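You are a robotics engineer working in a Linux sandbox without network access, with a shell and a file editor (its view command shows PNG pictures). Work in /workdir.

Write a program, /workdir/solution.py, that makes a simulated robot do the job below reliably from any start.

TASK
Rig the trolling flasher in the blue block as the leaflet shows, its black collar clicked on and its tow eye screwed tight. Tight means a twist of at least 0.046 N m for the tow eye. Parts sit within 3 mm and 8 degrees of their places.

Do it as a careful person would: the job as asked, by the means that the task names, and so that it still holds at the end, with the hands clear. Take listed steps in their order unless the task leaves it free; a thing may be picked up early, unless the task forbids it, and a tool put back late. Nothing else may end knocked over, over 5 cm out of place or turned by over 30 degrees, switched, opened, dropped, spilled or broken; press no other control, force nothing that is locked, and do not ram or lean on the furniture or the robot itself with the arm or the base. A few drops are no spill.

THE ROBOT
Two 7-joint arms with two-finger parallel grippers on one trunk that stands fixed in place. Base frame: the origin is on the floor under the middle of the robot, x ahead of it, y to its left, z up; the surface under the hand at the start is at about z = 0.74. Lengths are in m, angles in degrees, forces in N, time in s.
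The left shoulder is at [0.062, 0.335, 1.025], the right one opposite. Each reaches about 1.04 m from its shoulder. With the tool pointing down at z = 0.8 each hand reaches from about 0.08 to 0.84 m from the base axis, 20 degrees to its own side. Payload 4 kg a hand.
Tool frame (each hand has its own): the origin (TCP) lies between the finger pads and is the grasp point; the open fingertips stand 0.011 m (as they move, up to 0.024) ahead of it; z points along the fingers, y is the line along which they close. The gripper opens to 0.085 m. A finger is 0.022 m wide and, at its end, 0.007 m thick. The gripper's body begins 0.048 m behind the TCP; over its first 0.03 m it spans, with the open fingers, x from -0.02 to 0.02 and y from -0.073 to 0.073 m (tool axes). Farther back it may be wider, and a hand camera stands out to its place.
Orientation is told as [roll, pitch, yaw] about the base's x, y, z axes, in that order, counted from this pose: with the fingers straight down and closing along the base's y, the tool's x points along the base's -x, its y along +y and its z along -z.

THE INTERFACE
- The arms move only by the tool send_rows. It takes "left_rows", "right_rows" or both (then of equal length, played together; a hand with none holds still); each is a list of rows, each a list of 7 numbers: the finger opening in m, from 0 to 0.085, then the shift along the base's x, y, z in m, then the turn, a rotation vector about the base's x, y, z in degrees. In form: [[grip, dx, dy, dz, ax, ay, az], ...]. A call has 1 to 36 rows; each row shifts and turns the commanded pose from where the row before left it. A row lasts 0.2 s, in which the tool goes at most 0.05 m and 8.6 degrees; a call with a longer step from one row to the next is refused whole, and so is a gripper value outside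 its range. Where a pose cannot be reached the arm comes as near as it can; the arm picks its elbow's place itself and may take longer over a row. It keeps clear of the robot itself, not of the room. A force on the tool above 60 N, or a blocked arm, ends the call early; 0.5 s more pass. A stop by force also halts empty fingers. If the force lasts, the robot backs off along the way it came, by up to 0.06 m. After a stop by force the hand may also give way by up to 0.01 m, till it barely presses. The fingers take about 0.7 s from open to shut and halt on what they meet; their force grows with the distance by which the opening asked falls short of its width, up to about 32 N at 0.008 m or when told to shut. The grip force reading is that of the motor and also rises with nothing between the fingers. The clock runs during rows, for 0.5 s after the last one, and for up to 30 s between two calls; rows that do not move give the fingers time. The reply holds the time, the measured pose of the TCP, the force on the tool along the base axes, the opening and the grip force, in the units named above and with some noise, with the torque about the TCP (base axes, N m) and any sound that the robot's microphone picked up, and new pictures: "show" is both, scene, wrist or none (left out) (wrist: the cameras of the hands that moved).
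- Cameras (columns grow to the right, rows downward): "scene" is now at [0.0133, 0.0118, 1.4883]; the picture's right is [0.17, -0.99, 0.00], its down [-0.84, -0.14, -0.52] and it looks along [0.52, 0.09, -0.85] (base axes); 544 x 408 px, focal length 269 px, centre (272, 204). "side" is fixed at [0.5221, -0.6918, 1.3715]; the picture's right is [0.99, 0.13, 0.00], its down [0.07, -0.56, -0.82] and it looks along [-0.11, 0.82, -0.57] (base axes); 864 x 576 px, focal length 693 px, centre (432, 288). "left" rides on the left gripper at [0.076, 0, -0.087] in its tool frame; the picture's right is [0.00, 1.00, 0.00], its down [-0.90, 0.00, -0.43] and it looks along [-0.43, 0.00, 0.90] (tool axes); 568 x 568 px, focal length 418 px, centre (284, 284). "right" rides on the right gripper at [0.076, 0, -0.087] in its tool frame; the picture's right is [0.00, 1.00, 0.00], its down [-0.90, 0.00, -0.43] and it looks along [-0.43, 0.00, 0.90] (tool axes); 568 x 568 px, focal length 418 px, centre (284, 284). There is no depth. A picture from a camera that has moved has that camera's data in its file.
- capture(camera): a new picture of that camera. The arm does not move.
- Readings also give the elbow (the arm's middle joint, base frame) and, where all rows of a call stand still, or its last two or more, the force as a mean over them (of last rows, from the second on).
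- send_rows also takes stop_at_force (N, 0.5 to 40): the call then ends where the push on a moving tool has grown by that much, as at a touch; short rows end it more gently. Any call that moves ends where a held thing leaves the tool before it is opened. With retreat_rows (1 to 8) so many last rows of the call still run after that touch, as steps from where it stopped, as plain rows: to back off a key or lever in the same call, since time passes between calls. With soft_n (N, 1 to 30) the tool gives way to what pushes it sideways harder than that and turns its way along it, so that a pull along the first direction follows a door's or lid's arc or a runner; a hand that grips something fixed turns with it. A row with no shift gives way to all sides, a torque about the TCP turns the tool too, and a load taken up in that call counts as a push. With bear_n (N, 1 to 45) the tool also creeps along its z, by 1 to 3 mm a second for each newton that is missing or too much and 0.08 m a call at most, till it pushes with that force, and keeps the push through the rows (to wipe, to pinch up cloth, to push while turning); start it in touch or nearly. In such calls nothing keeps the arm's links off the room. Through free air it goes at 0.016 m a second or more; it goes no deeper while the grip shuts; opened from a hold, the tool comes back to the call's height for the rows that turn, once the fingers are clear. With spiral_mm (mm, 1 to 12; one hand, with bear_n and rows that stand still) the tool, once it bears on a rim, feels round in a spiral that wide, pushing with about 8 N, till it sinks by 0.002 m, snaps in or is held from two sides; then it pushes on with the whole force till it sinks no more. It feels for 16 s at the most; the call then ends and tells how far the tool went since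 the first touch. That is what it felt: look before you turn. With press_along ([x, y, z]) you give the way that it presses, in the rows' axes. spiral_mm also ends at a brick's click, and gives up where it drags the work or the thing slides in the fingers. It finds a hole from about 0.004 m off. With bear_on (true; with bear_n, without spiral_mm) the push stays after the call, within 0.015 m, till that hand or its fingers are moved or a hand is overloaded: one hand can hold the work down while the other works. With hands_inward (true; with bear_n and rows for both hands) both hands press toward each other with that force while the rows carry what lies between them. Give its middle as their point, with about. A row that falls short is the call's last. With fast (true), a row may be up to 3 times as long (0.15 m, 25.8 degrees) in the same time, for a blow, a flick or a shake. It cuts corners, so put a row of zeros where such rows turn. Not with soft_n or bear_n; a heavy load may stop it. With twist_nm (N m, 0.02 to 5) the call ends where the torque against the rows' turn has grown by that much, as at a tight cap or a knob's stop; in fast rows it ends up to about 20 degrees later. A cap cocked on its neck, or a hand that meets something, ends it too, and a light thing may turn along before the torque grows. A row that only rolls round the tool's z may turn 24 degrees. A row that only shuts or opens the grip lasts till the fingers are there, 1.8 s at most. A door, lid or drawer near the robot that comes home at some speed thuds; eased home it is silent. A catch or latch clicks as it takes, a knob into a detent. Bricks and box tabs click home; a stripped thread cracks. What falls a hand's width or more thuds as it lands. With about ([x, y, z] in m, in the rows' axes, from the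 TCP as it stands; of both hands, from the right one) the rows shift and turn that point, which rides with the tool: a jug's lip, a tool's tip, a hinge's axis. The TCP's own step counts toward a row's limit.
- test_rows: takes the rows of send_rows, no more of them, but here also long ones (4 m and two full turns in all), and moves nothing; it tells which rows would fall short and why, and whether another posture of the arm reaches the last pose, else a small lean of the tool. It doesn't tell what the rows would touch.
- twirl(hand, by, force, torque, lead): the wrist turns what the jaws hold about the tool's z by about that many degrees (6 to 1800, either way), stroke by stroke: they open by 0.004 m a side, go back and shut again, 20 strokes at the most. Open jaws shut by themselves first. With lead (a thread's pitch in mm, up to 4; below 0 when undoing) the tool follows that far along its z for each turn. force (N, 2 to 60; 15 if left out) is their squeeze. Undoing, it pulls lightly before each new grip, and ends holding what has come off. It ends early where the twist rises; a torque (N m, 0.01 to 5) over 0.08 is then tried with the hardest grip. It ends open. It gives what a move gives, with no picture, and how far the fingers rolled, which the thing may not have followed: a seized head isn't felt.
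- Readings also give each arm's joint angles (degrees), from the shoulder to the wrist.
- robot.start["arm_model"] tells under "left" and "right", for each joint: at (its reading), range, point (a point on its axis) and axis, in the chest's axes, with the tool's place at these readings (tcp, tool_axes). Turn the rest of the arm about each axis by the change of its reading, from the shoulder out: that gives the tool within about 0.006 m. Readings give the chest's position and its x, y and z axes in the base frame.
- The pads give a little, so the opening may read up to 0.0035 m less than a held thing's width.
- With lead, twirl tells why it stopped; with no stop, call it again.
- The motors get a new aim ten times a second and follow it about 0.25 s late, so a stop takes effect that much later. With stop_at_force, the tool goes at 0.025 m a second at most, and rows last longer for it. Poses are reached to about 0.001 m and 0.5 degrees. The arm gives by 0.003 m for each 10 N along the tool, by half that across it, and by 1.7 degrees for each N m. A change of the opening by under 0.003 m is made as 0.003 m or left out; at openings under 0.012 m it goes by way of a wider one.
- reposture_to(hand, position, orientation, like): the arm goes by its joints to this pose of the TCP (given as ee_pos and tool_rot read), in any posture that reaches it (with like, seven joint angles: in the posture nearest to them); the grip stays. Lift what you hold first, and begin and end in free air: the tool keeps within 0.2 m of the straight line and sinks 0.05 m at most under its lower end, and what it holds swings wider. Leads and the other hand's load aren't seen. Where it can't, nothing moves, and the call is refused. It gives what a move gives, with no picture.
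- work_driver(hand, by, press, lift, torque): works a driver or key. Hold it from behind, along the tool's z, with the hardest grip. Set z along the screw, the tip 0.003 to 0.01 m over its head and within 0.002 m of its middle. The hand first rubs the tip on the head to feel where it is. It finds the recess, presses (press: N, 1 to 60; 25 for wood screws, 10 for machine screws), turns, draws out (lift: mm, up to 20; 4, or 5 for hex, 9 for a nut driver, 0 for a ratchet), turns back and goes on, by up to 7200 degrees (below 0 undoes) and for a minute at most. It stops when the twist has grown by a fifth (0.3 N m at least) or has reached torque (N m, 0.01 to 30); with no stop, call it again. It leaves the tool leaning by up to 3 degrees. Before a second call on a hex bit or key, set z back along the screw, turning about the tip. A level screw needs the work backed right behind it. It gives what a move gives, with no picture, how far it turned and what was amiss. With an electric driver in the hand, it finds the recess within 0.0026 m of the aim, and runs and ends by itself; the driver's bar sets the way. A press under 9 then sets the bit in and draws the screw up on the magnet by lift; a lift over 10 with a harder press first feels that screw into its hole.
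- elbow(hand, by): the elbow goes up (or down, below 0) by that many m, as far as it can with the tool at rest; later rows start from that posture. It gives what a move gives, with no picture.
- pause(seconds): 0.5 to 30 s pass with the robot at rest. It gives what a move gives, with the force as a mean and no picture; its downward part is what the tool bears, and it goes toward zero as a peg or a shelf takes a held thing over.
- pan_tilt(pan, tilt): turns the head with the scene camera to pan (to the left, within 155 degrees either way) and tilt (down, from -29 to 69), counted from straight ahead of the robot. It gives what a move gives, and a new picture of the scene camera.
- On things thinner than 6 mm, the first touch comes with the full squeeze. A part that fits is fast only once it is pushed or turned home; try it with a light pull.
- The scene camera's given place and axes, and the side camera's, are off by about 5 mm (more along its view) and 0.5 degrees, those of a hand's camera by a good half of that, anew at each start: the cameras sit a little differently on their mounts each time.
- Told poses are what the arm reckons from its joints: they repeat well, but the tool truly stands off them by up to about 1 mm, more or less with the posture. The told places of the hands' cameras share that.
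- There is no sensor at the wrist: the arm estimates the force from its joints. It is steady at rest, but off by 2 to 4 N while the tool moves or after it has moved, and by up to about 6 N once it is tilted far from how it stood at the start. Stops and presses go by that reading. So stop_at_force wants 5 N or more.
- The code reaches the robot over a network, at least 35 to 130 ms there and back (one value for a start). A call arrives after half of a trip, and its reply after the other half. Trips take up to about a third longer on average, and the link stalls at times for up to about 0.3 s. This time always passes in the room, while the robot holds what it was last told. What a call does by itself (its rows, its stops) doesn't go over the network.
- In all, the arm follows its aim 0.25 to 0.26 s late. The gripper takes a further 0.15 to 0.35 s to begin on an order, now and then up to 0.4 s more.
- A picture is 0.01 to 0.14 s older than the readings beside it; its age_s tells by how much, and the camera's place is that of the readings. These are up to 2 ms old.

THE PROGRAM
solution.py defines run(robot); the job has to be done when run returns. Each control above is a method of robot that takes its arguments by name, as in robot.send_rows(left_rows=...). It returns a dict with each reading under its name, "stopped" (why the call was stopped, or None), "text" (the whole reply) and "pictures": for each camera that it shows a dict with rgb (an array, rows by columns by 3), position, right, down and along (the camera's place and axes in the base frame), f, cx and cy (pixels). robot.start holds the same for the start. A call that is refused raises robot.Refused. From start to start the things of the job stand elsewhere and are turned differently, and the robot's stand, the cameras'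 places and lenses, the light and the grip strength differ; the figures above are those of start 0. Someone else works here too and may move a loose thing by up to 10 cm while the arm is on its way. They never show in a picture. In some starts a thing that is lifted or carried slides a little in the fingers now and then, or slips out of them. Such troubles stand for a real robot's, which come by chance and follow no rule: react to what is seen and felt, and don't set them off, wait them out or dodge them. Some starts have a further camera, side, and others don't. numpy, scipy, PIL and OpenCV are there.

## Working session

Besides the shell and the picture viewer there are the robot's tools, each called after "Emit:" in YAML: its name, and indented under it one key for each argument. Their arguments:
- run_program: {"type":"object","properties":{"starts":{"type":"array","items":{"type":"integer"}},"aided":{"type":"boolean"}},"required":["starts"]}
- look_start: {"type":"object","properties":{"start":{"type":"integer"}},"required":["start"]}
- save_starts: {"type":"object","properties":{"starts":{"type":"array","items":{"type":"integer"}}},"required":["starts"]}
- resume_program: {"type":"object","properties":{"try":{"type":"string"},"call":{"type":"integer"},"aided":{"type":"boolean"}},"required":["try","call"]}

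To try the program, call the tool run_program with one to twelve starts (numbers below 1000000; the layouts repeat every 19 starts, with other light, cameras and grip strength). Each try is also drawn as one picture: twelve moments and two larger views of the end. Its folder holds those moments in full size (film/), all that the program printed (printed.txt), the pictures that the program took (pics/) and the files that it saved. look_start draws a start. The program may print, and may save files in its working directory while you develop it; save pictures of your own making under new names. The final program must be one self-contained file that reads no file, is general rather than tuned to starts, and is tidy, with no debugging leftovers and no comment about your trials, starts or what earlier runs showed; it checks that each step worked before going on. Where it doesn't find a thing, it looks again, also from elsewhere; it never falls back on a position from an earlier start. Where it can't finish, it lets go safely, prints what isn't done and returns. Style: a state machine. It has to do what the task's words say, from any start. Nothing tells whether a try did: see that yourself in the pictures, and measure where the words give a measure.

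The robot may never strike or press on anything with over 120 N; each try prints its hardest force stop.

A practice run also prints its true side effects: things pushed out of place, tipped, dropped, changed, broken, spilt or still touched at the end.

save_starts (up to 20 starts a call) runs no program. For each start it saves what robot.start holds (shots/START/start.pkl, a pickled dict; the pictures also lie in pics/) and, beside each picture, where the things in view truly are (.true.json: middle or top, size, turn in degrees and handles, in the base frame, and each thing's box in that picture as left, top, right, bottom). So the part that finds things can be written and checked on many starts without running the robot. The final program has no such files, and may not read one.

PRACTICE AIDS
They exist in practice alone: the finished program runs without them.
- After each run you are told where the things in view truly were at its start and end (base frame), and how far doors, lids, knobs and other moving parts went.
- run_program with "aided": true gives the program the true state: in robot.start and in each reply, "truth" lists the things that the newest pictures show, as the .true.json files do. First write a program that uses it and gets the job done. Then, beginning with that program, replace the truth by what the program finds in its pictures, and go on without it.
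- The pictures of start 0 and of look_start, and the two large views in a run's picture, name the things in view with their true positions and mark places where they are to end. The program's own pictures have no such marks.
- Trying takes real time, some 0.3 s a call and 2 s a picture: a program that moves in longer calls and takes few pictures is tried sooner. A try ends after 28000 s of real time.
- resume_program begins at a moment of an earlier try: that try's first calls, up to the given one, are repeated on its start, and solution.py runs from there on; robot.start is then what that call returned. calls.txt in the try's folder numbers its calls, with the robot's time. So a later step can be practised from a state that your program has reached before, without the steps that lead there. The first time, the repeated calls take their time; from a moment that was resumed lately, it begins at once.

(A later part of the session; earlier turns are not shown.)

```bash
cd /workdir && cat src/g_job.py
```

```text
# ---------------------------------------------------------------- the job

ORDER = ["shaft", "keel weight", "green bead", "star bush", "disc star", "collar", "red bead", "leaf carrier",
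         "core tube", "leaf", "leaf", "leaf", "leaf", "leaf hood", "red bead", "nose cone", "green bead", "tow eye"]
TAB_DEPTH = 18.5 * MM
LEAF_SEAT = np.array([22, 0, 3]) * MM
SLOT_DEPTH = 17 * MM  # for a leaf; beside the rack's slot it goes 2 mm deeper
CRAMPED = 0.1  # from the shaft, where the hand has no room once the star is on
EDGY = 0.065  # from the board's near edge, where a part that falls may go off the table
TRIES = 10  # for each step
TIGHT = 0.07  # N m; 0.046 are asked for
PITCH = 0.7  # mm
PLUMB = 1.9 * MM  # the lean at the hood that leaves the tow eye within 3 mm of its place
PLAIN = 0.22  # how plainly a picture has to show a part on the rig
SLOTTED = 0.5  # the share of a leaf's outline that has to show in its slot


class Rigger(Mover):
    """The job as a state machine: each state does one thing, checks it, and returns the next state."""

    def __init__(self, robot):
        super().__init__(robot)
        self.part = self.grasp = self.arm = None
        self.block = self.shaft = self.side = None
        self.sweeps = self.troubles = self.handlings = self.lean = self.past_plumb = 0
        self.clicked = self.felt = self.square = self.plumb = False
        self.misleading, self.useless, self.handled, self.trails = [], [], [], {}

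    @property
    def setbacks(self):
        """What breaks off a step: a failed check, a refused call, or a picture with nothing to measure."""
        return Trouble, self.robot.Refused, ValueError, cv2.error

    def run(self):
        state = self.get_bearings
        while state:
            try:
                state = state()
            except self.setbacks as trouble:
                print("Step %d: %s." % (len(self.rig) + 1, trouble))
                self.troubles += 1
                state = self.recover if self.troubles < TRIES else self.finish
            checkpoint(self, state)

    @property
    def rig(self):
        return self.bench.rig if self.bench else []

    def rigged(self, shape):
        return [thing for thing in self.rig if thing.shape is shape]

    # ------------------------------------------------------------ looking round

    def get_bearings(self):
        """Finds how the cameras sit on the hands, and the board."""
        pictures = self.robot.start["pictures"]
        for arm in self.arms:
            arm.mount = find_mount(pictures[arm.name])
        return self.place_board(pictures["scene"])

    def look_for_board(self):
        """Looks for the board once more, with the arms out of the way and the head turned elsewhere."""
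        for arm in self.arms:
            self.park(arm)
        return self.place_board(self.robot.pan_tilt(pan=8 * (-1) ** self.troubles, tilt=56)["pictures"]["scene"])

    def place_board(self, picture):
        """Till the board is surveyed, all that is low over it counts as taken."""
        self.bench = Bench(find_board(fixed_view(picture)))
        self.bench.fixtures = [Body(BOARD, self.bench.board.shifted(UP * 0.18))]
        return self.survey

    def survey(self):
        """Finds all the parts that are not yet on the rig; if one is missing, with a second set of pictures."""
        if self.arm and self.arm.load:
            return self.place()
        views = []
        for _ in range(2):
            views += self.sweep(self.sweeps)
            self.sweeps += 1
            if views and self.find_things(views):
                break
        return self.next_part

    def find_things(self, views):
        """Puts what the pictures show on the bench, and tells whether that is all and beyond doubt."""
        first, bench = self.block is None, self.bench
        board = best_move(BOARD, bench.board, views, shifts(*LEVEL * 0.03))
        board, share = fit(BOARD, board, views, [0.01, 0.01, 0.0001], [0.01, 0.01, 2])
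        if first:
            bench = Bench(board)
        elif len(views) > 4 and share > 0.5 and norm(board(BOARD.corners) - bench.board(BOARD.corners)).max() > 3 * MM:
            log(self.arm, "board moved %s" % np.round((board.p - bench.board.p) / MM, 1))
            bench.follow(board)
        search = Search(bench, views, bench.board([0.06, 0, 0]), np.array([0.3, 0.56]), 2 * MM, self.misleading)
        search.explain(*bench.rig, *[Body(STAR_ROUND, star.pose) for star in self.rigged(STAR)])
        search.explain(*[body for body in bench.fixtures if body.shape in (LEAFLET, STANDS[LEAFLET])])
        kept, found = [thing for thing in bench.loose if self.still_there(search, thing)], []
        search.explain(*kept)
        needed, complete, bench.loose = ORDER[len(bench.rig):] + ["leaflet", "block"] * first, True, kept
        for kind in KINDS.values():
            for _ in range(needed.count(kind.name) - sum(thing.kind is kind for thing in kept)):
                thing, quality = search.find_anywhere(kind) if first else self.find_lost(search, kind)
                note("survey", thing, None, quality, views if kind.shape is EYE or not first else [])
                complete &= quality > kind.sure
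                if quality > (1 if first else 0.6) * kind.sure:
                    (found if kind.name in ORDER else bench.fixtures).append(thing)
                    bench.loose = found + kept
                    search.explain(thing)
                    if first and kind.shape in STANDS and thing.stands:
                        bench.fixtures.append(Body(STANDS[kind.shape], thing.pose))
                        search.explain(bench.fixtures[-1])
            if kind.shape is LEAFLET:
                search.explain_room()
        blocks = [body for body in bench.fixtures if body.shape is BLOCK]
        if blocks and (complete or self.sweeps > 1):
            self.bench, self.block = bench, blocks[0]
        return complete

    @staticmethod
    def still_there(search, thing):
        quality, pose = search.rate(thing.kind, thing.pose)
        note("kept", thing, None, quality, [])
        thing.measured = False
        return quality > thing.kind.sure and norm(pose(thing.shape.middle) - thing.middle) < 0.006

    def stands(self, shape):
        return [body for body in self.bench.fixtures if body.shape is STANDS[shape]]

    def free_stands(self, shape):
        loads = [arm.load for arm in self.arms]
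        taken = [thing.pose.p for thing in self.bench.loose if thing.perched and thing not in loads]
        return [stand for stand in self.stands(shape) if all(norm(place - stand.pose.p) > 0.015 for place in taken)]

    def miss(self, thing, last):
        """Takes a thing off the bench. Unless it rolls, it will be near the way from there to where it was missed."""
        self.bench.forget(thing)
        trail = np.linspace(thing.middle, last(thing.shape.middle), 6)
        self.trails[thing.kind] = np.r_[trail, self.trails.get(thing.kind, trail[:0])]

    def find_lost(self, search, kind):
        """A part that is not where it was, and how well it fits the pictures. A leaf may be back in the rack."""
        search.trail = self.trails.get(kind) if kind.perch else None
        options = [search.find_anywhere(kind, fallen=True)]
        for stand in self.free_stands(LEAF) if kind.shape is LEAF else ():
            quality, pose = search.rate(kind, stand.pose)
            options.append((Thing(kind, pose), quality))
        return max(options, key=lambda option: option[1])

    def find_again(self, thing, views):
        """A closer measure of a thing that should be in these pictures; None if it is not."""
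        kind, prior = thing.kind, thing.pose
        if thing.perched:
            axes = prior.R if kind.shape is SHAFT else swing(prior.axis, UP) @ prior.R
            on_stand = kind.shape.resting(axes, thing.middle, BOARD_Z + kind.perch)
            rough = best_move(kind.shape, on_stand, views, shifts(*LEVEL * 0.006))
            pose, quality = fit(kind.shape, rough, views, [0.003, 0.003, 0.0002], [1, 1, 4], pivot=UP * kind.hold)
        elif kind.shape is SHAFT:
            pose, quality = fit_fallen_shaft(prior, views)
        else:
            search = Search(self.bench, views, thing.middle, kind.shape.radius + 0.02, MM)
            search.explain(*[body for body in self.bench.bodies(thing)
                             if body.cloud[:, 2].max() > thing.middle[2] + 0.015 or not kind.perch])
            found, quality = search.find(kind, thing.fallen, [prior])
            pose = found.pose
            if kind.shape is LEAF:
                pose = read_leaf(pose, views)
        note("located", Thing(kind, pose), prior, quality, views)
        return pose if quality > 0.47 else None

    # ------------------------------------------------------------ choosing and taking

    def next_part(self):
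        """Picks the part that is due. Before the star makes the rig wide, what lies close round it is cleared away.

        Leaves come from the rack first. Of fallen ones the newest is taken, as it may lie on the others.
        """
        if len(self.rig) == len(ORDER):
            return self.check_rig
        loose = sorted(self.bench.loose,
                       key=lambda thing: self.from_block(thing.middle) * (-1 if thing.perched else not thing.flat))
        due = [thing for thing in loose if self.is_due(thing)]
        if not due:
            raise Trouble("the %s is not to be seen" % ORDER[len(self.rig)])
        if due[0].shape is STAR and self.troubles < 3:
            due = [thing for thing in loose if self.from_block(thing.middle) < CRAMPED and not thing.kind.perch] or due
        self.part = due[self.troubles // 3 % len(due)]
        return self.approach

    def is_due(self, thing):
        return thing.kind.name == ORDER[len(self.rig)]

    def from_block(self, point):
        return norm((point - self.block.pose.p)[:2])

    def strain(self, arm, pose):
        """How awkward a pose is for an arm."""
        wrist = arm.chain.wrist(pose)
        az, tilt = hand_angles(pose.R)
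        askew = abs(wrap(az - azimuth(wrist)))
        straight = max(0, 30 - askew) / 10 * (tilt > 40)
        crossed = max(0, -(wrist + arm.chain.shoulder)[1] * np.sign(arm.chain.shoulder[1]) - 0.03) / 0.05
        return (max(0, askew - 70) / (20 if tilt > 25 else 50) + straight + crossed + max(0, norm(wrist) - 0.63) / 0.02
                + max(0, 0.36 - norm(wrist)) / 0.02 + max(0, 0.2 - (wrist + arm.chain.shoulder)[0]) / 0.03)

    def effort(self, arm, pose):
        """The strain of a pose, and the bother of turning the hand to it or of changing hands."""
        return self.strain(arm, pose) + (angle_between(pose.R, arm.aim.R) / 90 if arm is self.arm else 3)

    def grasps(self, part):
        """The arms and grasps that can take a part, the best first; once it is measured, rather those at hand.

        A fallen leaf that cannot be brought to the rack may still be taken, to be laid down elsewhere.
        """
        bench = self.bench
        cloud, options = np.concatenate([bench.cloud(self.part), bench.rim_near(part)]), []
        for grasp in grasps_of(part, bench.floor(part.middle), part is self.part and bench.props(part)):
            pose = grasp.pose @ grasp.tool
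            if bench.headroom(pose, hand_boxes(grasp.opening)) < (0.8 if part.flat else -0.5) * MM:
                continue
            for grasp.opening, bother in ((grasp.opening, 0), (grasp.width + 0.006, 12)):
                boxes = hand_boxes(grasp.opening)
                gap = min(bench.room(pose.shifted(grasp.way_off * z), boxes, cloud)
                          for z in (0, 0.012, 0.025, 0.045, 0.07))
                if gap > 1.0 * MM:
                    cost = grasp.cost + bother + max(0, 0.012 - gap) / 0.002 + max(0, 0.004 - gap) / 0.0005
                    options += [(cost + self.effort(arm, pose) - 3 * self.at_hand(arm, pose), arm, grasp)
                                for arm in self.arms]
                    break
        spare = []
        for _, arm, grasp in sorted(options, key=lambda option: option[0]):
            pose = grasp.pose @ grasp.tool
            if self.leads_on(arm, grasp):
                if self.reaches(arm, pose.shifted(grasp.way_off * 0.08), pose):
                    yield arm, grasp
            elif part.flat:
                spare.append((arm, grasp, pose))
        yield from ((arm, grasp) for arm, grasp, pose in spare
                    if self.reaches(arm, pose.shifted(grasp.way_off * 0.08), pose))

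    def at_hand(self, arm, pose):
        return self.part.measured and arm is self.arm and angle_between(pose.R, arm.aim.R) < 20

    def leads_on(self, arm, grasp):
        """Whether the arm can go on with a grasp: to a stand, to the block, or to the shaft from straight above."""
        if not grasp.final:
            return not self.part.flat or any(self.ways_back(arm, grasp.tool.inverse(), grasp.width))
        if self.part.shape is SHAFT:
            return any(self.reaches(arm, *poses) for poses in self.ways_to_block(arm, grasp.tool.inverse()))
        if self.part.shape not in (EYE, LEAF):
            return True
        return norm(arm.chain.wrist(Pose(self.shaft.pose(UP * (SHAFT.height + 0.04)), hand(0, 0)))) < 0.715

    def approach(self):
        """Goes over the part and measures it closely; if that calls for another grasp, goes there anew."""
        part = self.part
        self.handlings += 1
        if self.handlings % 20 == 0:
            raise Trouble("the %s does not come to lie as it should" % part.kind.name)
        for arm, grasp in itertools.islice(self.grasps(part), 20 if self.attempts() % 3 < 2 else 0):
            if self.at_hand(arm, grasp.pose @ grasp.tool):
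                self.grasp = grasp
                return self.take
            if self.inspect(arm, grasp.pose @ grasp.tool, grasp.pose(grasp.spot)):
                return self.approach
        for aside in (0, 0.045, 0.08) * (not part.measured):
            spot = part.middle + UP * 0.015 + aside * heading(azimuth(part.middle - self.block.pose.p))
            views = [(arm, Pose(spot, hand(az, tilt)))
                     for arm in self.arms for az in range(-180, 180, 30) for tilt in (10, 40)]
            for arm, pose in sorted(views, key=lambda view: self.effort(*view) + lean(-view[1].axis) / 20):
                if self.inspect(arm, pose, part.middle):
                    return self.approach
        if part.measured and not part.perched and self.bench.inset(part.middle) > -0.02 * part.flat:
            return self.slide_part
        raise Trouble("there is no way to take the %s" % part.kind.name)

    def looks_over(self, pose, lowest):
        """Openings, each with two poses over the hand's pose, in which it is clear and its camera sees the part."""
        cloud, narrow = self.bench.cloud(), min(OPEN, 2 * self.part.shape.radius + 0.02)
        pairs = ((OPEN, 0.028, -0.02), (narrow, 0.04, 0), (narrow, -0.04, 0), (narrow, 0, 0))
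< truncated lines 283-860 >
...()
        for slot in sorted(empty, key=lambda slot: self.strain(arm, self.over_slot(slot)[1])):
            poses = self.over_slot(slot)
            if self.carry_low(arm, poses[0], poses[1:]) or self.go(arm, poses[0], poses[1:]):
                break
        else:
            raise Trouble("no slot for the leaf is within reach")
        self.place_rotor(self.measure_spinner(self.rigged(CARRIER)[0], [arm.look(), arm.look(poses[1])]))
        if not self.sink_leaf(self.leaf_seat(slot)):
            raise Trouble("the leaf does not go into its slot")
        part.slot = slot
        self.turn_rotor(empty - {slot})
        self.let_go(self.leaf_seat(slot))
        arm.slide(UP * 0.025, step=0.008)
        view = self.glance(arm, part.pose.R @ [0.012, 0.03, 0], part.pose.R @ [0.012, -0.03, 0])
        share = fit(LEAF, part.pose, [view], 0.001, 3)[1]
        note("rigged", part, None, share, [view])
        return self.count_in() if share > SLOTTED else self.check_slot

    def check_slot(self):
        """Looks from both sides whether a leaf that has left the fingers over the rig stands in the nearest slot."""
        arm, part = self.arm, self.part
        part.slot = min(self.empty_slots(), key=lambda slot: norm(self.leaf_seat(slot).p - part.pose.p))
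        part.pose = self.leaf_seat(part.slot)
        looks = [(part.pose @ self.grasp.tool).shifted(part.pose.R @ [0.025, side, 0.035]) for side in (0.04, -0.04)]
        self.travel(arm, looks[0], looks[1:])
        views = [arm.look(), arm.look(looks[1])]
        self.place_rotor(self.measure_spinner(self.rigged(CARRIER)[0], views))
        part.pose = self.leaf_seat(part.slot)
        share = fit(LEAF, part.pose, views, 0.001, 3)[1]
        note("checked", part, None, share, views)
        if share > SLOTTED:
            return self.count_in()
        self.miss(part, part.pose)
        return self.survey

    def sink_leaf(self, seat):
        """Lowers the held leaf into a slot, with a push if it sticks part way, and tells whether it is in.

        If it stands up on the slot's jaws, or goes down too far and so beside them, it is tried to either side.
        """
        arm, jaws, by_faces = self.arm, SLOT_DEPTH, self.arm.width < 0.01
        for aside in (0, 1.1, -1.1, 2.2, -2.2, 3.3, -3.3, 4.4, -4.4, 0):
            arm.settle(seat @ Pose([0, aside * MM, 0.022]) @ arm.held.inverse(), arm.held.p, rise=6 * MM)
            height = self.lower(0.026, -seat.axis, step=0.0012, force=6)[2] - seat.p[2]
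            log(arm, "in %.1f" % (height / MM))
            if height > SLOT_DEPTH - 4 * MM:
                jaws = height
            elif height > 6 * MM:
                arm.press(10, -seat.axis)
                log(arm, "pushed in %.1f" % ((arm.pose(arm.held.p)[2] - seat.p[2]) / MM))
                return True
            elif by_faces or jaws - height < SLOT_DEPTH + 1.2 * MM:
                return True
            arm.slide(UP * (0.024 - height), step=0.004)
        return False

    def turn_rotor(self, empty):
        """Turns the carrier by the held leaf: to bring an empty slot near, at last to square it with the block."""
        arm, carrier, options = self.arm, self.rigged(CARRIER)[0], []
        for angle in np.arange(-90, 91, 15 if empty else 90) - self.askew(carrier):
            strain = min([self.strain(arm, self.over_slot(slot, angle)[1]) for slot in empty], default=0)
            options.append((max(0, strain - 1.5) + abs(angle) / 90, angle))
        start = carrier.pose.inverse() @ arm.aim.shifted(UP * 1.5 * MM)
        for _, angle in sorted(options):
            arc = [carrier.pose @ Pose(R=spin(each)) @ start for each in np.linspace(0, angle, int(abs(angle) / 4) + 2)]
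            if self.roomy(arm, arm.chain.follow(arm.joints, arc + spread([arc[-1], arc[-1].shifted(UP * 0.04)]))):
                if abs(angle) > 2:
                    arm.move(*arc, rest=1)
                    log(arm, "turned %.0f" % angle)
                    self.place_rotor(carrier.pose @ Pose(R=spin(angle)))
                return

    # ------------------------------------------------------------ the tow eye

    def start_eye(self):
        """Sets the tow eye on the shaft's tip."""
        arm, top = self.arm, SHAFT.height
        az = azimuth(self.shaft.pose.p - arm.chain.shoulder)
        over = self.on_shaft(top + 0.015, az)
        looks = [over.shifted(-0.01 * heading(az) + way * heading(az + 90)) for way in (0.04, -0.04)]
        self.travel(arm, looks[0], [looks[1], self.on_shaft(top - 0.012, az)])
        views = [arm.look(), arm.look(looks[1])]
        self.measure_shaft(views)
        self.check_hold(views)
        arm.move(self.on_shaft(top + 0.014, az), step=0.02)
        arm.settle(self.on_shaft(top + 0.004, az), arm.held.p)
        short = self.lower_on_shaft(top - 0.012, step=0.001, force=6)
        if not 0.0015 < short < 0.0135:
            raise Trouble("the tow eye does not sit on the shaft's tip")
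        return self.tighten

    def round_tip(self, az):
        """The tool pose that has the pads round the tow eye's body, if the shaft stands plumb."""
        return Pose(self.shaft.pose.p + UP * (SHAFT.height - 0.007 + fingertip(KINDS["tow eye"].width)), hand(az, 0))

    def pinch_tip(self, pose):
        """Comes down round the shaft's tip and shuts the fingers; tells whether the tow eye is between them."""
        arm = self.arm
        arm.settle(pose.shifted(UP * 0.026))
        arm.slide(UP * (pose.p[2] - arm.pose.p[2]), step=0.004, stop_at_force=8)
        arm.set_grip(0.0, rest=3)
        log(arm, "felt", pose)
        return abs(arm.opening - KINDS["tow eye"].width) < 0.003

    def twirl(self, by):
        """Screws the tow eye on and tells whether it is tight. The hand drifts in this, so it is led back after."""
        arm = self.arm
        try:
            arm.read(self.robot.twirl(hand=arm.name, by=by, force=25, torque=TIGHT, lead=PITCH))
        except self.robot.Refused:
            arm.take_stock()
        arm.aim, arm.grip = arm.pose, arm.opening
        log(arm, "twirl")
        if arm.opening < 0.008:
            raise Trouble("the fingers have lost the tow eye")
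        tight, goal = "torque asked for" in (arm.reply["stopped"] or ""), self.round_tip(hand_angles(arm.aim.R)[0])
        arm.move(Pose(arm.aim.p + np.clip(goal.p - arm.aim.p, -2 * MM, 2 * MM), goal.R), step=0.002, rest=1)
        return tight

    def tighten(self):
        """Screws the tow eye on till the twist has reached its mark twice running."""
        arm = self.arm
        arm.load, arm.lost = None, Pose(self.shaft.pose(UP * (SHAFT.height - 0.007)), self.shaft.pose.R)
        if not any(self.twirl(240) and self.twirl(60) for _ in range(20)):
            raise Trouble("the tow eye does not come tight")
        self.part.pose, arm.lost = arm.lost, None
        arm.set_grip(0.04, rest=3)
        arm.slide(UP * 0.04, step=0.01)
        return self.count_in()

    def feel_for_eye(self):
        """Learns whether a tow eye that has left the fingers sits on the shaft's tip."""
        arm = self.arm
        pose = self.round_tip(azimuth(self.shaft.pose.p - arm.chain.shoulder))
        arm.set_grip(0.04, rest=3)
        self.travel(arm, pose.shifted(UP * 0.035), [pose])
        if self.pinch_tip(pose):
            return self.tighten
        arm.set_grip(0.04, rest=3)
        self.leave(arm)
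        return self.survey

    # ------------------------------------------------------------ what has play: the star, the rotor and the shaft

    def check_rig(self):
        """Looks at the finished rig: do star and rotor stand as the leaflet shows them, and is the shaft plumb?"""
        star, carrier = self.rigged(STAR) + self.rigged(CARRIER)
        ways = [(0, [Pose(self.shaft.pose.p + 0.11 * (UP - heading(az)), hand(az, THREAD_TILT))
                     for az in (first, first + 40)]) for first in range(0, 360, 20)]
        second = self.easiest(ways, OPEN)[1]
        views = [self.arm.look(), self.arm.look(second)]
        hood = best_move(HOOD, self.on_axis(self.rigged(HOOD)[0]), views, shifts(*LEVEL * 0.006))
        hood = fit(HOOD, hood, views, [0.003, 0.003, 0.001], [1, 1, 0.01])[0]
        for view in views:
            view.covered |= HOOD.draw(view, hood)
        star.pose = self.measure_spinner(star, views)
        self.place_rotor(self.measure_spinner(carrier, views))
        self.measure_foot(views)
        self.square = all(abs(self.askew(thing)) < 4.5 for thing in (star, carrier))
        self.lean = (hood.p - self.shaft.pose.p) @ self.block.pose.R[:, 1]
        self.plumb = abs(self.lean) < PLUMB
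        log(self.arm, "lean %.1f" % (self.lean / MM))
        self.handlings += 1
        if not self.square and self.handlings < 11:
            return self.turn_square
        return self.set_plumb if not self.plumb and self.handlings < 14 else self.finish

    def measure_foot(self, views):
        """Measures anew where the block's slot lies, in the direction in which the shaft can lean."""
        block, across = self.block, self.block.pose.R[:, 1]
        for view, thing in itertools.product(views, self.rigged(STAR) + self.rigged(CARRIER)):
            view.covered |= thing.shape.draw(view, thing.pose)
        seen = fit(BLOCK, block.pose, views, [0.002, 0.002, 0.001], [0.01, 0.01, 1])[0]
        self.shaft.pose = self.shaft.pose.shifted(across * ((seen.p - self.shaft.pose.p) @ across))

    def set_plumb(self):
        """Stands the shaft plumb by shutting the fingers on the tow eye, a little past the plumb: it springs back."""
        toward = -np.sign(self.lean)
        self.past_plumb = toward * np.clip(toward * self.past_plumb + 0.6 * MM, 1.4 * MM, 3 * MM)
        poses = [self.round_tip(self.block.pose.yaw + angle).shifted(self.past_plumb * self.block.pose.R[:, 1])
                 for angle in (0, 180, 20, -20, 160, -160)]
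        ways = [(k // 2, [pose.shifted(UP * 0.035), pose]) for k, pose in enumerate(poses)]
        found = self.pinch_tip(self.easiest(ways, 0.034)[1])
        self.arm.set_grip(0.034, rest=3)
        self.arm.slide(UP * 0.04, step=0.01)
        if not found:
            raise Trouble("the tow eye is not between the fingers")
        return self.check_rig

    def easiest(self, ways, opening):
        """Takes a hand to the start of the easiest of some ways, each given with its cost, and gives that way."""
        options = [(cost + max(self.effort(arm, pose) for pose in poses), arm, poses)
                   for cost, poses in ways for arm in self.arms]
        for _, arm, poses in sorted(options, key=lambda option: option[0]):
            if self.reaches(arm, *poses):
                arm.set_grip(opening, rest=3)
                if self.go(arm, poses[0], poses[1:]):
                    self.arm = arm
                    return poses
        raise Trouble("there is no way to the rig")

    def turn_square(self):
        """Lines the rotor up with the star, or else the star, which takes the rotor along, with the block."""
        star, carrier = self.rigged(STAR)[0], self.rigged(CARRIER)[0]
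        apart = wrap(carrier.pose.yaw - star.pose.yaw, 90)
        if abs(apart) > 5:
            return self.lead_round(carrier, 1.2 * apart)
        return self.lead_round(star, wrap(self.askew(star) + apart / 2, 90))

    def lead_round(self, part, askew):
        """Takes an arm of the star or of the carrier loosely between the fingers and leads it round the shaft."""
        self.part, ways = part, []
        first, radius, height, gap = (45, 0.054, 0, 0.014) if part.shape is STAR else (0, 0.031, 0.012, 0.009)
        sides = part.pose.yaw + first + np.arange(0, 360, 90)
        for az, share, tilt in itertools.product(sides, (1, 0.5, 0.3), (THREAD_TILT, 62)):
            spot = part.pose.p + UP * height - radius * heading(az)
            start = pinching(spot, hand(az, tilt), pinch_point(gap, 6 * MM, tilt))
            angle = -share * askew - 2 * np.sign(askew)
            arc = [swung(start, part.pose.p, each) for each in np.linspace(0, angle, int(abs(angle) / 2) + 2)]
            outside = [pose.shifted(0.6 * self.way_out(pose)) for pose in (start, arc[-1])]
            ways.append((4 / share + tilt / 10, [outside[0], *arc, outside[1]]))
        _, start, *arc, _ = self.easiest(ways, gap + 0.012)
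        arm = self.arm
        if arm.move(start, step=0.005, stop_at_force=8):
            arm.set_grip(gap, rest=4)
            arm.move(*arc, rest=2)
            log(arm, "swung %.0f" % wrap(arc[-1].yaw - start.yaw))
            arm.set_grip(gap + 0.012, rest=3)
        arm.slide(0.6 * self.way_out(arm.aim), step=0.012)
        return self.check_rig

    # ------------------------------------------------------------ troubles and the end

    def lay_aside(self):
        return self.put_back if self.part.kind.perch else self.set_down

    def recover(self):
        """Gets clear. A part in the fingers is tried again, at times with a new grip; a lost one is looked for."""
        arm, part = self.arm, self.part
        if not arm:
            return self.survey if self.block else self.look_for_board
        arm.take_stock()
        over_shaft = arm.lost and self.shaft and self.from_block(arm.lost(part.shape.middle)) < 0.03
        if arm.lost:
            self.miss(part, arm.lost)
            part.pose = arm.lost
        if not arm.load:
            arm.lost = None
            arm.set_grip(max(arm.grip, spread_for(arm.width)), rest=3)
        self.leave(arm)
        if arm.load:
            return self.place() if self.troubles % 3 and part.shape is not STAR else self.lay_aside()
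        if len(self.rig) == len(ORDER):
            return self.check_rig
        if over_shaft and self.is_due(part) and self.side is not None:
            return {EYE: self.feel_for_eye, LEAF: self.check_slot}.get(part.shape, self.check_shaft)
        return self.survey

    def finish(self):
        """Puts down what is held, takes the hands away and tells what is left undone."""
        for step in (lambda: self.lay_aside()(), self.set_down, self.let_down):
            with contextlib.suppress(*self.setbacks):
                if self.arm and self.arm.load:
                    self.leave(self.arm)
                    step()
        for arm in self.arms:
            with contextlib.suppress(*self.setbacks):
                self.park(arm)
        left = ORDER[len(self.rig):] + ["clicking the collar on"] * (bool(self.rigged(COLLAR)) and not self.clicked)
        left += ["setting the star and the rotor square"] * (not self.square)
        left += ["standing the shaft plumb"] * (not self.plumb)
        print("Not done: %s." % ", ".join(left) if left else "The flasher is rigged.")

    def let_down(self):
        """Lowers what is held onto whatever is below, and lets go."""
        self.lower(self.arm.pose.p[2] - TABLE_Z, step=0.004)
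        self.let_go(self.arm.pose @ self.arm.held)


def run(robot):
    Rigger(robot).run()
```

```bash
cd /workdir && sed -n 283,580p src/g_job.py
```

```text
        for rise, (opening, first, second) in itertools.product(lowest + np.arange(0, 0.1, 0.02), pairs):
            looks = [pose.shifted(UP * (rise + z) + side * pose.R[:, 1]) for z, side in ((0.03, first), (0.01, second))]
            path, boxes = spread([*looks, pose.shifted(UP * (rise + 0.01))]), hand_boxes(opening)
            if all(self.bench.room(each, boxes, cloud) > 0.005 for each in path):
                yield opening, looks

    def inspect(self, arm, pose, spot):
        """Measures the part from two places over a pose of the hand, and tells whether the arm got there."""
        part = self.part
        lowest = max(0.02, part.cloud[:, 2].max() - spot[2] + 0.012)
        for arm.grip, looks in itertools.islice(self.looks_over(pose, lowest), 3):
            if self.reaches(arm, *looks, pose):
                if arm.grip < arm.opening - 0.005:
                    arm.move(rest=3)
                if self.go(arm, looks[0], [looks[1], pose]):
                    break
        else:
            return False
        self.arm = arm
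        pose = self.find_again(part, [arm.look(), arm.look(looks[1])])
        if not pose:
            self.miss(part, part.pose)
            self.misleading.append(part.middle)
            raise Trouble("the %s is not where it was" % part.kind.name)
        for stand in self.stands(part.shape) if part.perched else ():
            if norm(stand.pose.p - part.pose.p) < 0.015:
                stand.pose = pose
        part.measured, part.pose = norm(pose(part.shape.middle) - part.middle) < 0.012, pose
        return True

    def take(self):
        arm, part, grasp = self.arm, self.part, self.grasp
        part.pose = grasp.pose
        self.handled.append(part.cloud)
        pose, up = part.pose @ grasp.tool, grasp.way_off
        arm.grip = grasp.opening
        arm.move(pose.shifted(up * (arm.aim.p[2] - pose.p[2])), rest=2)
        arm.settle(pose.shifted(up * (0.026 if part.flat else 0.016)), grasp.pinch, rise=6 * MM)
        arrived = arm.slide(up * ((pose.p - arm.pose.p) @ up), step=0.003, stop_at_force=10)
        if not arrived and arm.pose.p[2] > pose.p[2] + 2.5 * MM:
            raise Trouble("the fingers met something beside the %s" % part.kind.name)
        arm.set_grip(0.0, rest=3)
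        log(arm, "shut", pose)
        leeway = 0.003 if grasp.final or part.flat else 0.0075
        if not max(-0.004, -grasp.width / 2) < arm.opening - grasp.width < leeway:
            arm.set_grip(max(arm.opening + 0.006, grasp.opening), rest=3)
            raise Trouble("the %s is not between the fingers" % part.kind.name)
        held = arm.pose.inverse() @ part.pose
        arm.load, arm.held, arm.width = part, held.shifted([0, -held(grasp.spot)[1], 0]), arm.opening
        self.check_hold([arm.look(*self.way_up(up), step=0.012)])
        return self.place()

    def way_up(self, up):
        """The poses that lift the held part. One from near the table's edge is drawn in over the board as it rises."""
        arm, board = self.arm, self.bench.board
        loosened, risen = arm.aim.shifted(up * 0.01), arm.aim.shifted(UP * 0.028)
        for inward in np.arange(min(0.08, EDGY - self.bench.half[0] - board.local(self.part.middle)[0]), 0.01, -0.02):
            path = [loosened, risen, risen.shifted(board.R @ [inward, 0, 0.017])]
            if self.clear(arm, spread(path[1:]), 0.003) and self.roomy(arm, arm.chain.follow(arm.joints, spread(path))):
                log(arm, "inward %.0f" % (inward / MM))
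                return path
        return loosened, arm.aim.shifted(up * 0.045)

    def place(self):
        """The state that puts the held part in its place, or down if it is not yet due or needs another grip."""
        if not (self.grasp.final and self.is_due(self.part)):
            return self.lay_aside()
        return {SHAFT: self.stand_shaft, LEAF: self.slot_leaf, EYE: self.start_eye}.get(self.part.shape, self.thread)

    def check_hold(self, views):
        """Measures how the part sits between the fingers, where it may have slid."""
        arm, shape, spot = self.arm, self.part.shape, self.grasp.spot
        if self.part.kind.perch:
            return
        views, prior = [view.in_hand() for view in views], arm.held
        arm.held, share = fit(shape, prior, views, [0.001, 0.0003, 0.001], [1, 3, 1], reaches=(5, 3, 2, 2), pivot=spot)
        across = np.cross([0, 1, 0], unit(prior(spot) - arm.mount.p))
        slid = best_move(shape, prior, views, np.array([[*across * 0.005, 0, 0, 0], [0, 0, 0, 0, 0.35, 0]]), spot)
        slid, slid_share = fit(shape, slid, views, [0.002, 0.0003, 0.002], [1, 5, 1], reaches=(5, 3, 2, 2), pivot=spot)
        note("slid", Thing(self.part.kind, slid), prior, slid_share, [])
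        if slid_share > share + 0.08:
            arm.held = slid
        note("held", Thing(self.part.kind, arm.held), prior, share, views)

    def check_rim_hold(self, view):
        """Measures how a leaf sits when held by its rim: it can slide along itself and swing about the pads."""
        arm, views = self.arm, [view.in_hand(self.arm.held)]
        rough = best_move(LEAF, Pose(), views, np.array([[0, 0, 0.008, 0, 0, 0], [0, 0, 0, 0.3, 0, 0]]))
        arm.held = arm.held @ fit(LEAF, rough, views, [0.0003, 0.0003, 0.002], [4, 1, 1])[0]
        note("held", Thing(self.part.kind, arm.held), None, 0, [view.in_hand()])

    def let_go(self, pose):
        """Opens the fingers on the part where it now stands."""
        arm = self.arm
        arm.load, arm.lost, self.part.pose, self.part.measured = None, None, pose, False
        arm.set_grip(spread_for(arm.width), rest=3)

    def free_spots(self):
        """Bare places on the board, with the gap that the part would leave there to the nearest thing."""
        grid = np.mgrid[-1:1.01:0.1, -1:1.01:0.05].reshape(2, -1).T * (self.bench.half - 0.035)
        spots, cloud = self.bench.board(np.c_[grid, np.zeros(len(grid))]), self.bench.cloud(self.part)
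        gaps = cKDTree(cloud[:, :2]).query(spots[:, :2])[0] - self.part.shape.radius
        return [(spot, gap) for spot, gap in zip(spots, gaps) if gap > 0.02 and self.from_block(spot) > 1.4 * CRAMPED]

    def set_down(self):
        """Puts a part on a bare spot: upright if the hand can turn it so, else on its side. A leaf is laid flat."""
        arm, part = self.arm, self.part
        boxes, cloud = hand_boxes(spread_for(arm.width)), self.bench.cloud(part)
        _, over_origin, stands = landing(part.kind, arm.held, arm.width)
        options = []
        for spot, gap in self.free_spots():
            for az in azimuth(spot - arm.chain.shoulder) + np.array([0, 50, -50, 90, -90]):
                pose = Pose(at_height(spot, BOARD_Z), spin(az)) @ over_origin
                cost = self.effort(arm, pose) + max(0, 0.06 - gap) / 0.008 + abs(spot[1] - self.bench.board.p[1]) / 0.15
                options.append((cost + max(0, 0.06 - self.bench.inset(spot)) / 0.02, pose))
        for _, pose in sorted(options, key=lambda option: option[0])[:600]:
            if min(self.bench.room(pose.shifted(UP * z), boxes, cloud) for z in (0, 0.03, 0.06)) > 0.012:
                if self.reaches(arm, pose.shifted(UP * 0.08), pose) and self.go(arm, pose.shifted(UP * 0.03), [pose]):
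                    break
        else:
            raise Trouble("there is no room to set the %s down" % part.kind.name)
        arm.move(pose.shifted(UP * 0.008), step=0.01)
        self.lower(0.009, step=0.001, force=6)
        log(arm, "set down", pose)
        landed = arm.pose @ arm.held
        axes = swing(landed.axis, UP) @ landed.R if stands else landed.R
        self.let_go(part.shape.resting(axes, landed(part.shape.middle), BOARD_Z))
        part.fallen = True
        if part.shape is LEAF and arm.width < 0.01:
            arm.slide(0.012 * arm.aim.R[:, 1], step=0.003)
        arm.slide(UP * (part.shape.height + 0.02), step=0.012)
        return self.approach if self.is_due(part) else self.next_part

    def ways_back(self, arm, held, width):
        """The places on the free stands to which the arm can bring a part that it holds so, the easiest first.

        There are none for a fallen leaf that is held by its faces: it was too steep to tell which way round it is.
        """
        shape, boxes, cloud, options = self.part.shape, hand_boxes(spread_for(width)), self.bench.cloud(self.part), []
        stands = [] if self.part.flat and width < 0.01 else self.free_stands(shape)
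        for stand, angle in itertools.product(stands, range(0, 360, 30 if shape is STAR else 180)):
            place = stand.pose @ Pose(R=spin(angle))
            goal = place @ held.inverse()
            gap = self.bench.headroom(goal, boxes)
            gap = min([gap] + [self.bench.room(goal.shifted(UP * z), boxes, cloud)
                               for z in (0, 0.025, 0.05) if gap > 0])
            if gap > 3 * MM:
                options.append((self.strain(arm, goal) + max(0, 0.015 - gap) / 0.003, place, goal))
        for _, place, goal in sorted(options, key=lambda option: option[0]):
            if self.reaches(arm, goal.shifted(UP * 0.08), goal):
                yield place

    def put_back(self):
        """Puts a leaf, the star or the shaft on its stand, from where it can be taken with the right grip."""
        arm, part = self.arm, self.part
        for place in self.ways_back(arm, arm.held, arm.width):
            goal = place @ arm.held.inverse()
            if self.go(arm, goal.shifted(UP * 0.04), [goal]):
                break
        else:
            return self.set_down
        if not self.grasp.final:
            self.check_rim_hold(arm.look())
        if part.shape is not LEAF:
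            arm.settle(place.shifted(UP * 0.014) @ arm.held.inverse(), arm.held.p, rise=6 * MM)
            self.lower(0.015, step=0.0012, force=6)
            log(arm, "back")
        elif not self.sink_leaf(place):
            raise Trouble("the leaf does not go into the rack")
        self.let_go(place)
        part.fallen = part.shape is not LEAF
        arm.slide(UP * 0.03 - (0.03 * arm.aim.axis if part.shape is LEAF else 0), step=0.008)
        return self.approach

    def lower(self, distance, down=-UP, step=0.0015, force=7):
        """Lowers the held part till it meets something, and tells where its foot is then."""
        self.arm.slide(down * distance, step=step, stop_at_force=force)
        return self.arm.pose(self.arm.held.p)

    def count_in(self):
        """Takes the part as done."""
        self.bench.forget(self.part)
        self.rig.append(self.part)
        self.troubles, self.handlings, self.misleading, self.useless, self.handled = 0, 0, [], [], []
        return self.next_part

    # ------------------------------------------------------------ a part that lies flat or is hemmed in

    def lies_square(self, pose):
        """Whether a flat part would lie square to an edge of the board, a leaf with its foot out.

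        The corners are left out, and so is the near edge, as the table ends close behind it.
        """
        bench, middle = self.bench, pose(self.part.shape.middle)
        out = bench.outward(middle)
        askew = wrap(out - azimuth(-pose.axis)) if self.part.shape is LEAF else wrap(out - pose.yaw, 90)
        return (abs(askew) < (5 if angle_between(pose.R, self.part.pose.R) > 1 else 15)
                and abs(wrap(out - bench.board.yaw)) < 135 and bench.inset(middle - 0.07 * heading(out)) > 0.05)

    def destination(self, chart, barred):
        """The nearest state in which the part can be taken, or None. A flat part leans off the board then."""
        part, tried = self.part, list(self.useless)
        chart.survey(barred)
        wanted = chart.inset < MM - OVERHANG if part.flat else chart.inset > 0.035
        for state in chart.nearest(wanted & (chart.gaps > 0.012)):
            pose = chart.move(state) @ part.pose
            if not part.flat or self.lies_square(pose):
                there = Thing(part.kind, self.bench.settled(part.shape, pose), part.fallen)
                if all(norm(there.middle - place) > 0.03 for place in tried):
                    if any(self.leads_on(*best) for best in itertools.islice(self.grasps(there), 1)):
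                        return state
                    tried.append(there.middle)
        return None

    def attempts(self):
        """How often a flat part has been taken or pushed to no avail just as it lies now."""
        return self.part.flat * sum(cKDTree(cloud).query(self.part.cloud)[0].max() < 5 * MM for cloud in self.handled)

    def slide_part(self):
        """Slides a part toward a place where it can be taken; if there is no way, takes its neighbour away.

        A push from the side may shift the board as well, so it is followed by a look round.
        """
        bench, part, barred = self.bench, self.part, []
        if not part.flat or bench.inset(part.middle) < 3 * MM - OVERHANG:
            self.useless.append(part.middle)
        chart = Chart(bench, part, bench.cloud(*bench.pile(part)), self.arms)
        stuck = bench.props(part) or self.attempts() % 2
        self.handled.append(part.cloud)
        if stuck and self.lead(chart.shoves(), chart.cloud, 4):
            self.miss(part, part.pose)
            return self.survey
        while len(barred) < 8 and (state := self.destination(chart, barred)) is not None:
            route = chart.route(state)
            note("route", part, None, len(route), [])
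            turns = chart.hold(route[0])
            for moves in chart.stretches(route):
                if self.lead(chart.swivels(moves) if turns else chart.drags(moves), chart.cloud, 4 if turns else 8):
                    part.pose, part.measured = bench.settled(part.shape, moves[-1] @ part.pose), False
                    return self.survey if turns else self.approach
            barred.append(route[0])
        near = [thing for thing in bench.loose
                if thing is not part and not thing.kind.perch and norm(thing.middle - part.middle) < 0.17]
        if not near:
            raise Trouble("there is no way to slide the %s" % part.kind.name)
        self.part, self.useless = min(near, key=lambda thing: norm(thing.middle - part.middle)), []
        return self.approach

    def lead(self, ways, cloud, force):
        """Takes the best of some ways of the fingertips that is clear of a cloud, and tells whether there was one."""
        options = [(cost + self.effort(arm, path[0]) + self.strain(arm, path[-1]), arm, opening, path)
                   for cost, opening, path in ways for arm in self.arms]
        for _, arm, opening, path in sorted(options, key=lambda option: option[0]):
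            boxes, above = hand_boxes(opening), path[0].shifted(UP * 0.03)
            if all(self.bench.room(pose, boxes, cloud) > 2 * MM
                   for pose in itertools.chain(path[::-1], spread([above, *path], 0.009))):
                if self.reaches(arm, above.shifted(UP * 0.03), *path):
                    arm.set_grip(opening, rest=3)
                    if self.go(arm, above, path):
                        self.arm = arm
                        self.wipe(path, force)
                        return True
        return False

    def wipe(self, path, force):
        """Sets the fingertips down at the start of a path and leads them along it under a light push."""
        arm = self.arm
        arm.settle(path[0].shifted(UP * 0.008))
        arm.slide(-UP * 0.022, step=0.0012, stop_at_force=6)
        log(arm, "touch", path[0])
        if arm.pose.p[2] > path[0].p[2] + 4.5 * MM:
            raise Trouble("the fingers met something beside the %s" % self.part.kind.name)
        arm.press(force, -UP)
        for first in range(1, len(path), 5):
            poses = [Pose(at_height(pose.p, arm.aim.p[2]), pose.R) for pose in path[first:first + 5]]
            arm.press(force, -UP, *poses, rest=0, turn_step=2.5)
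            log(arm, "led", poses[-1])
        arm.slide(UP * 0.012, step=0.0015)
        arm.slide(UP * 0.02, step=0.005)

    # ------------------------------------------------------------ the shaft

    def ways_to_block(self, arm, held):
        """For either way round of the tab, the tool's poses: two to look from, at the slot, in it, and drawn back."""
        goals = [self.block.pose @ Pose(UP * BLOCK.height, spin(angle)) @ held.inverse() for angle in (0, 180)]
        for goal in sorted(goals, key=lambda pose: self.strain(arm, pose)):
            looks = [goal.shifted(UP * 0.025 + way * goal.R[:, 1]) for way in (0.045, -0.045)]
            yield *looks, goal, goal.shifted(-UP * TAB_DEPTH), goal.shifted(self.way_out(goal) + UP * 0.007)

    def stand_shaft(self):
        """Puts the shaft's tab into the block's slot."""
        arm, block = self.arm, self.block
        for first, second, goal, *rest in self.ways_to_block(arm, arm.held):
            if self.go(arm, first, [second, goal, *rest]):
                break
        else:
            return self.lay_aside()
        views, prior = [arm.look(), arm.look(second)], block.pose
```

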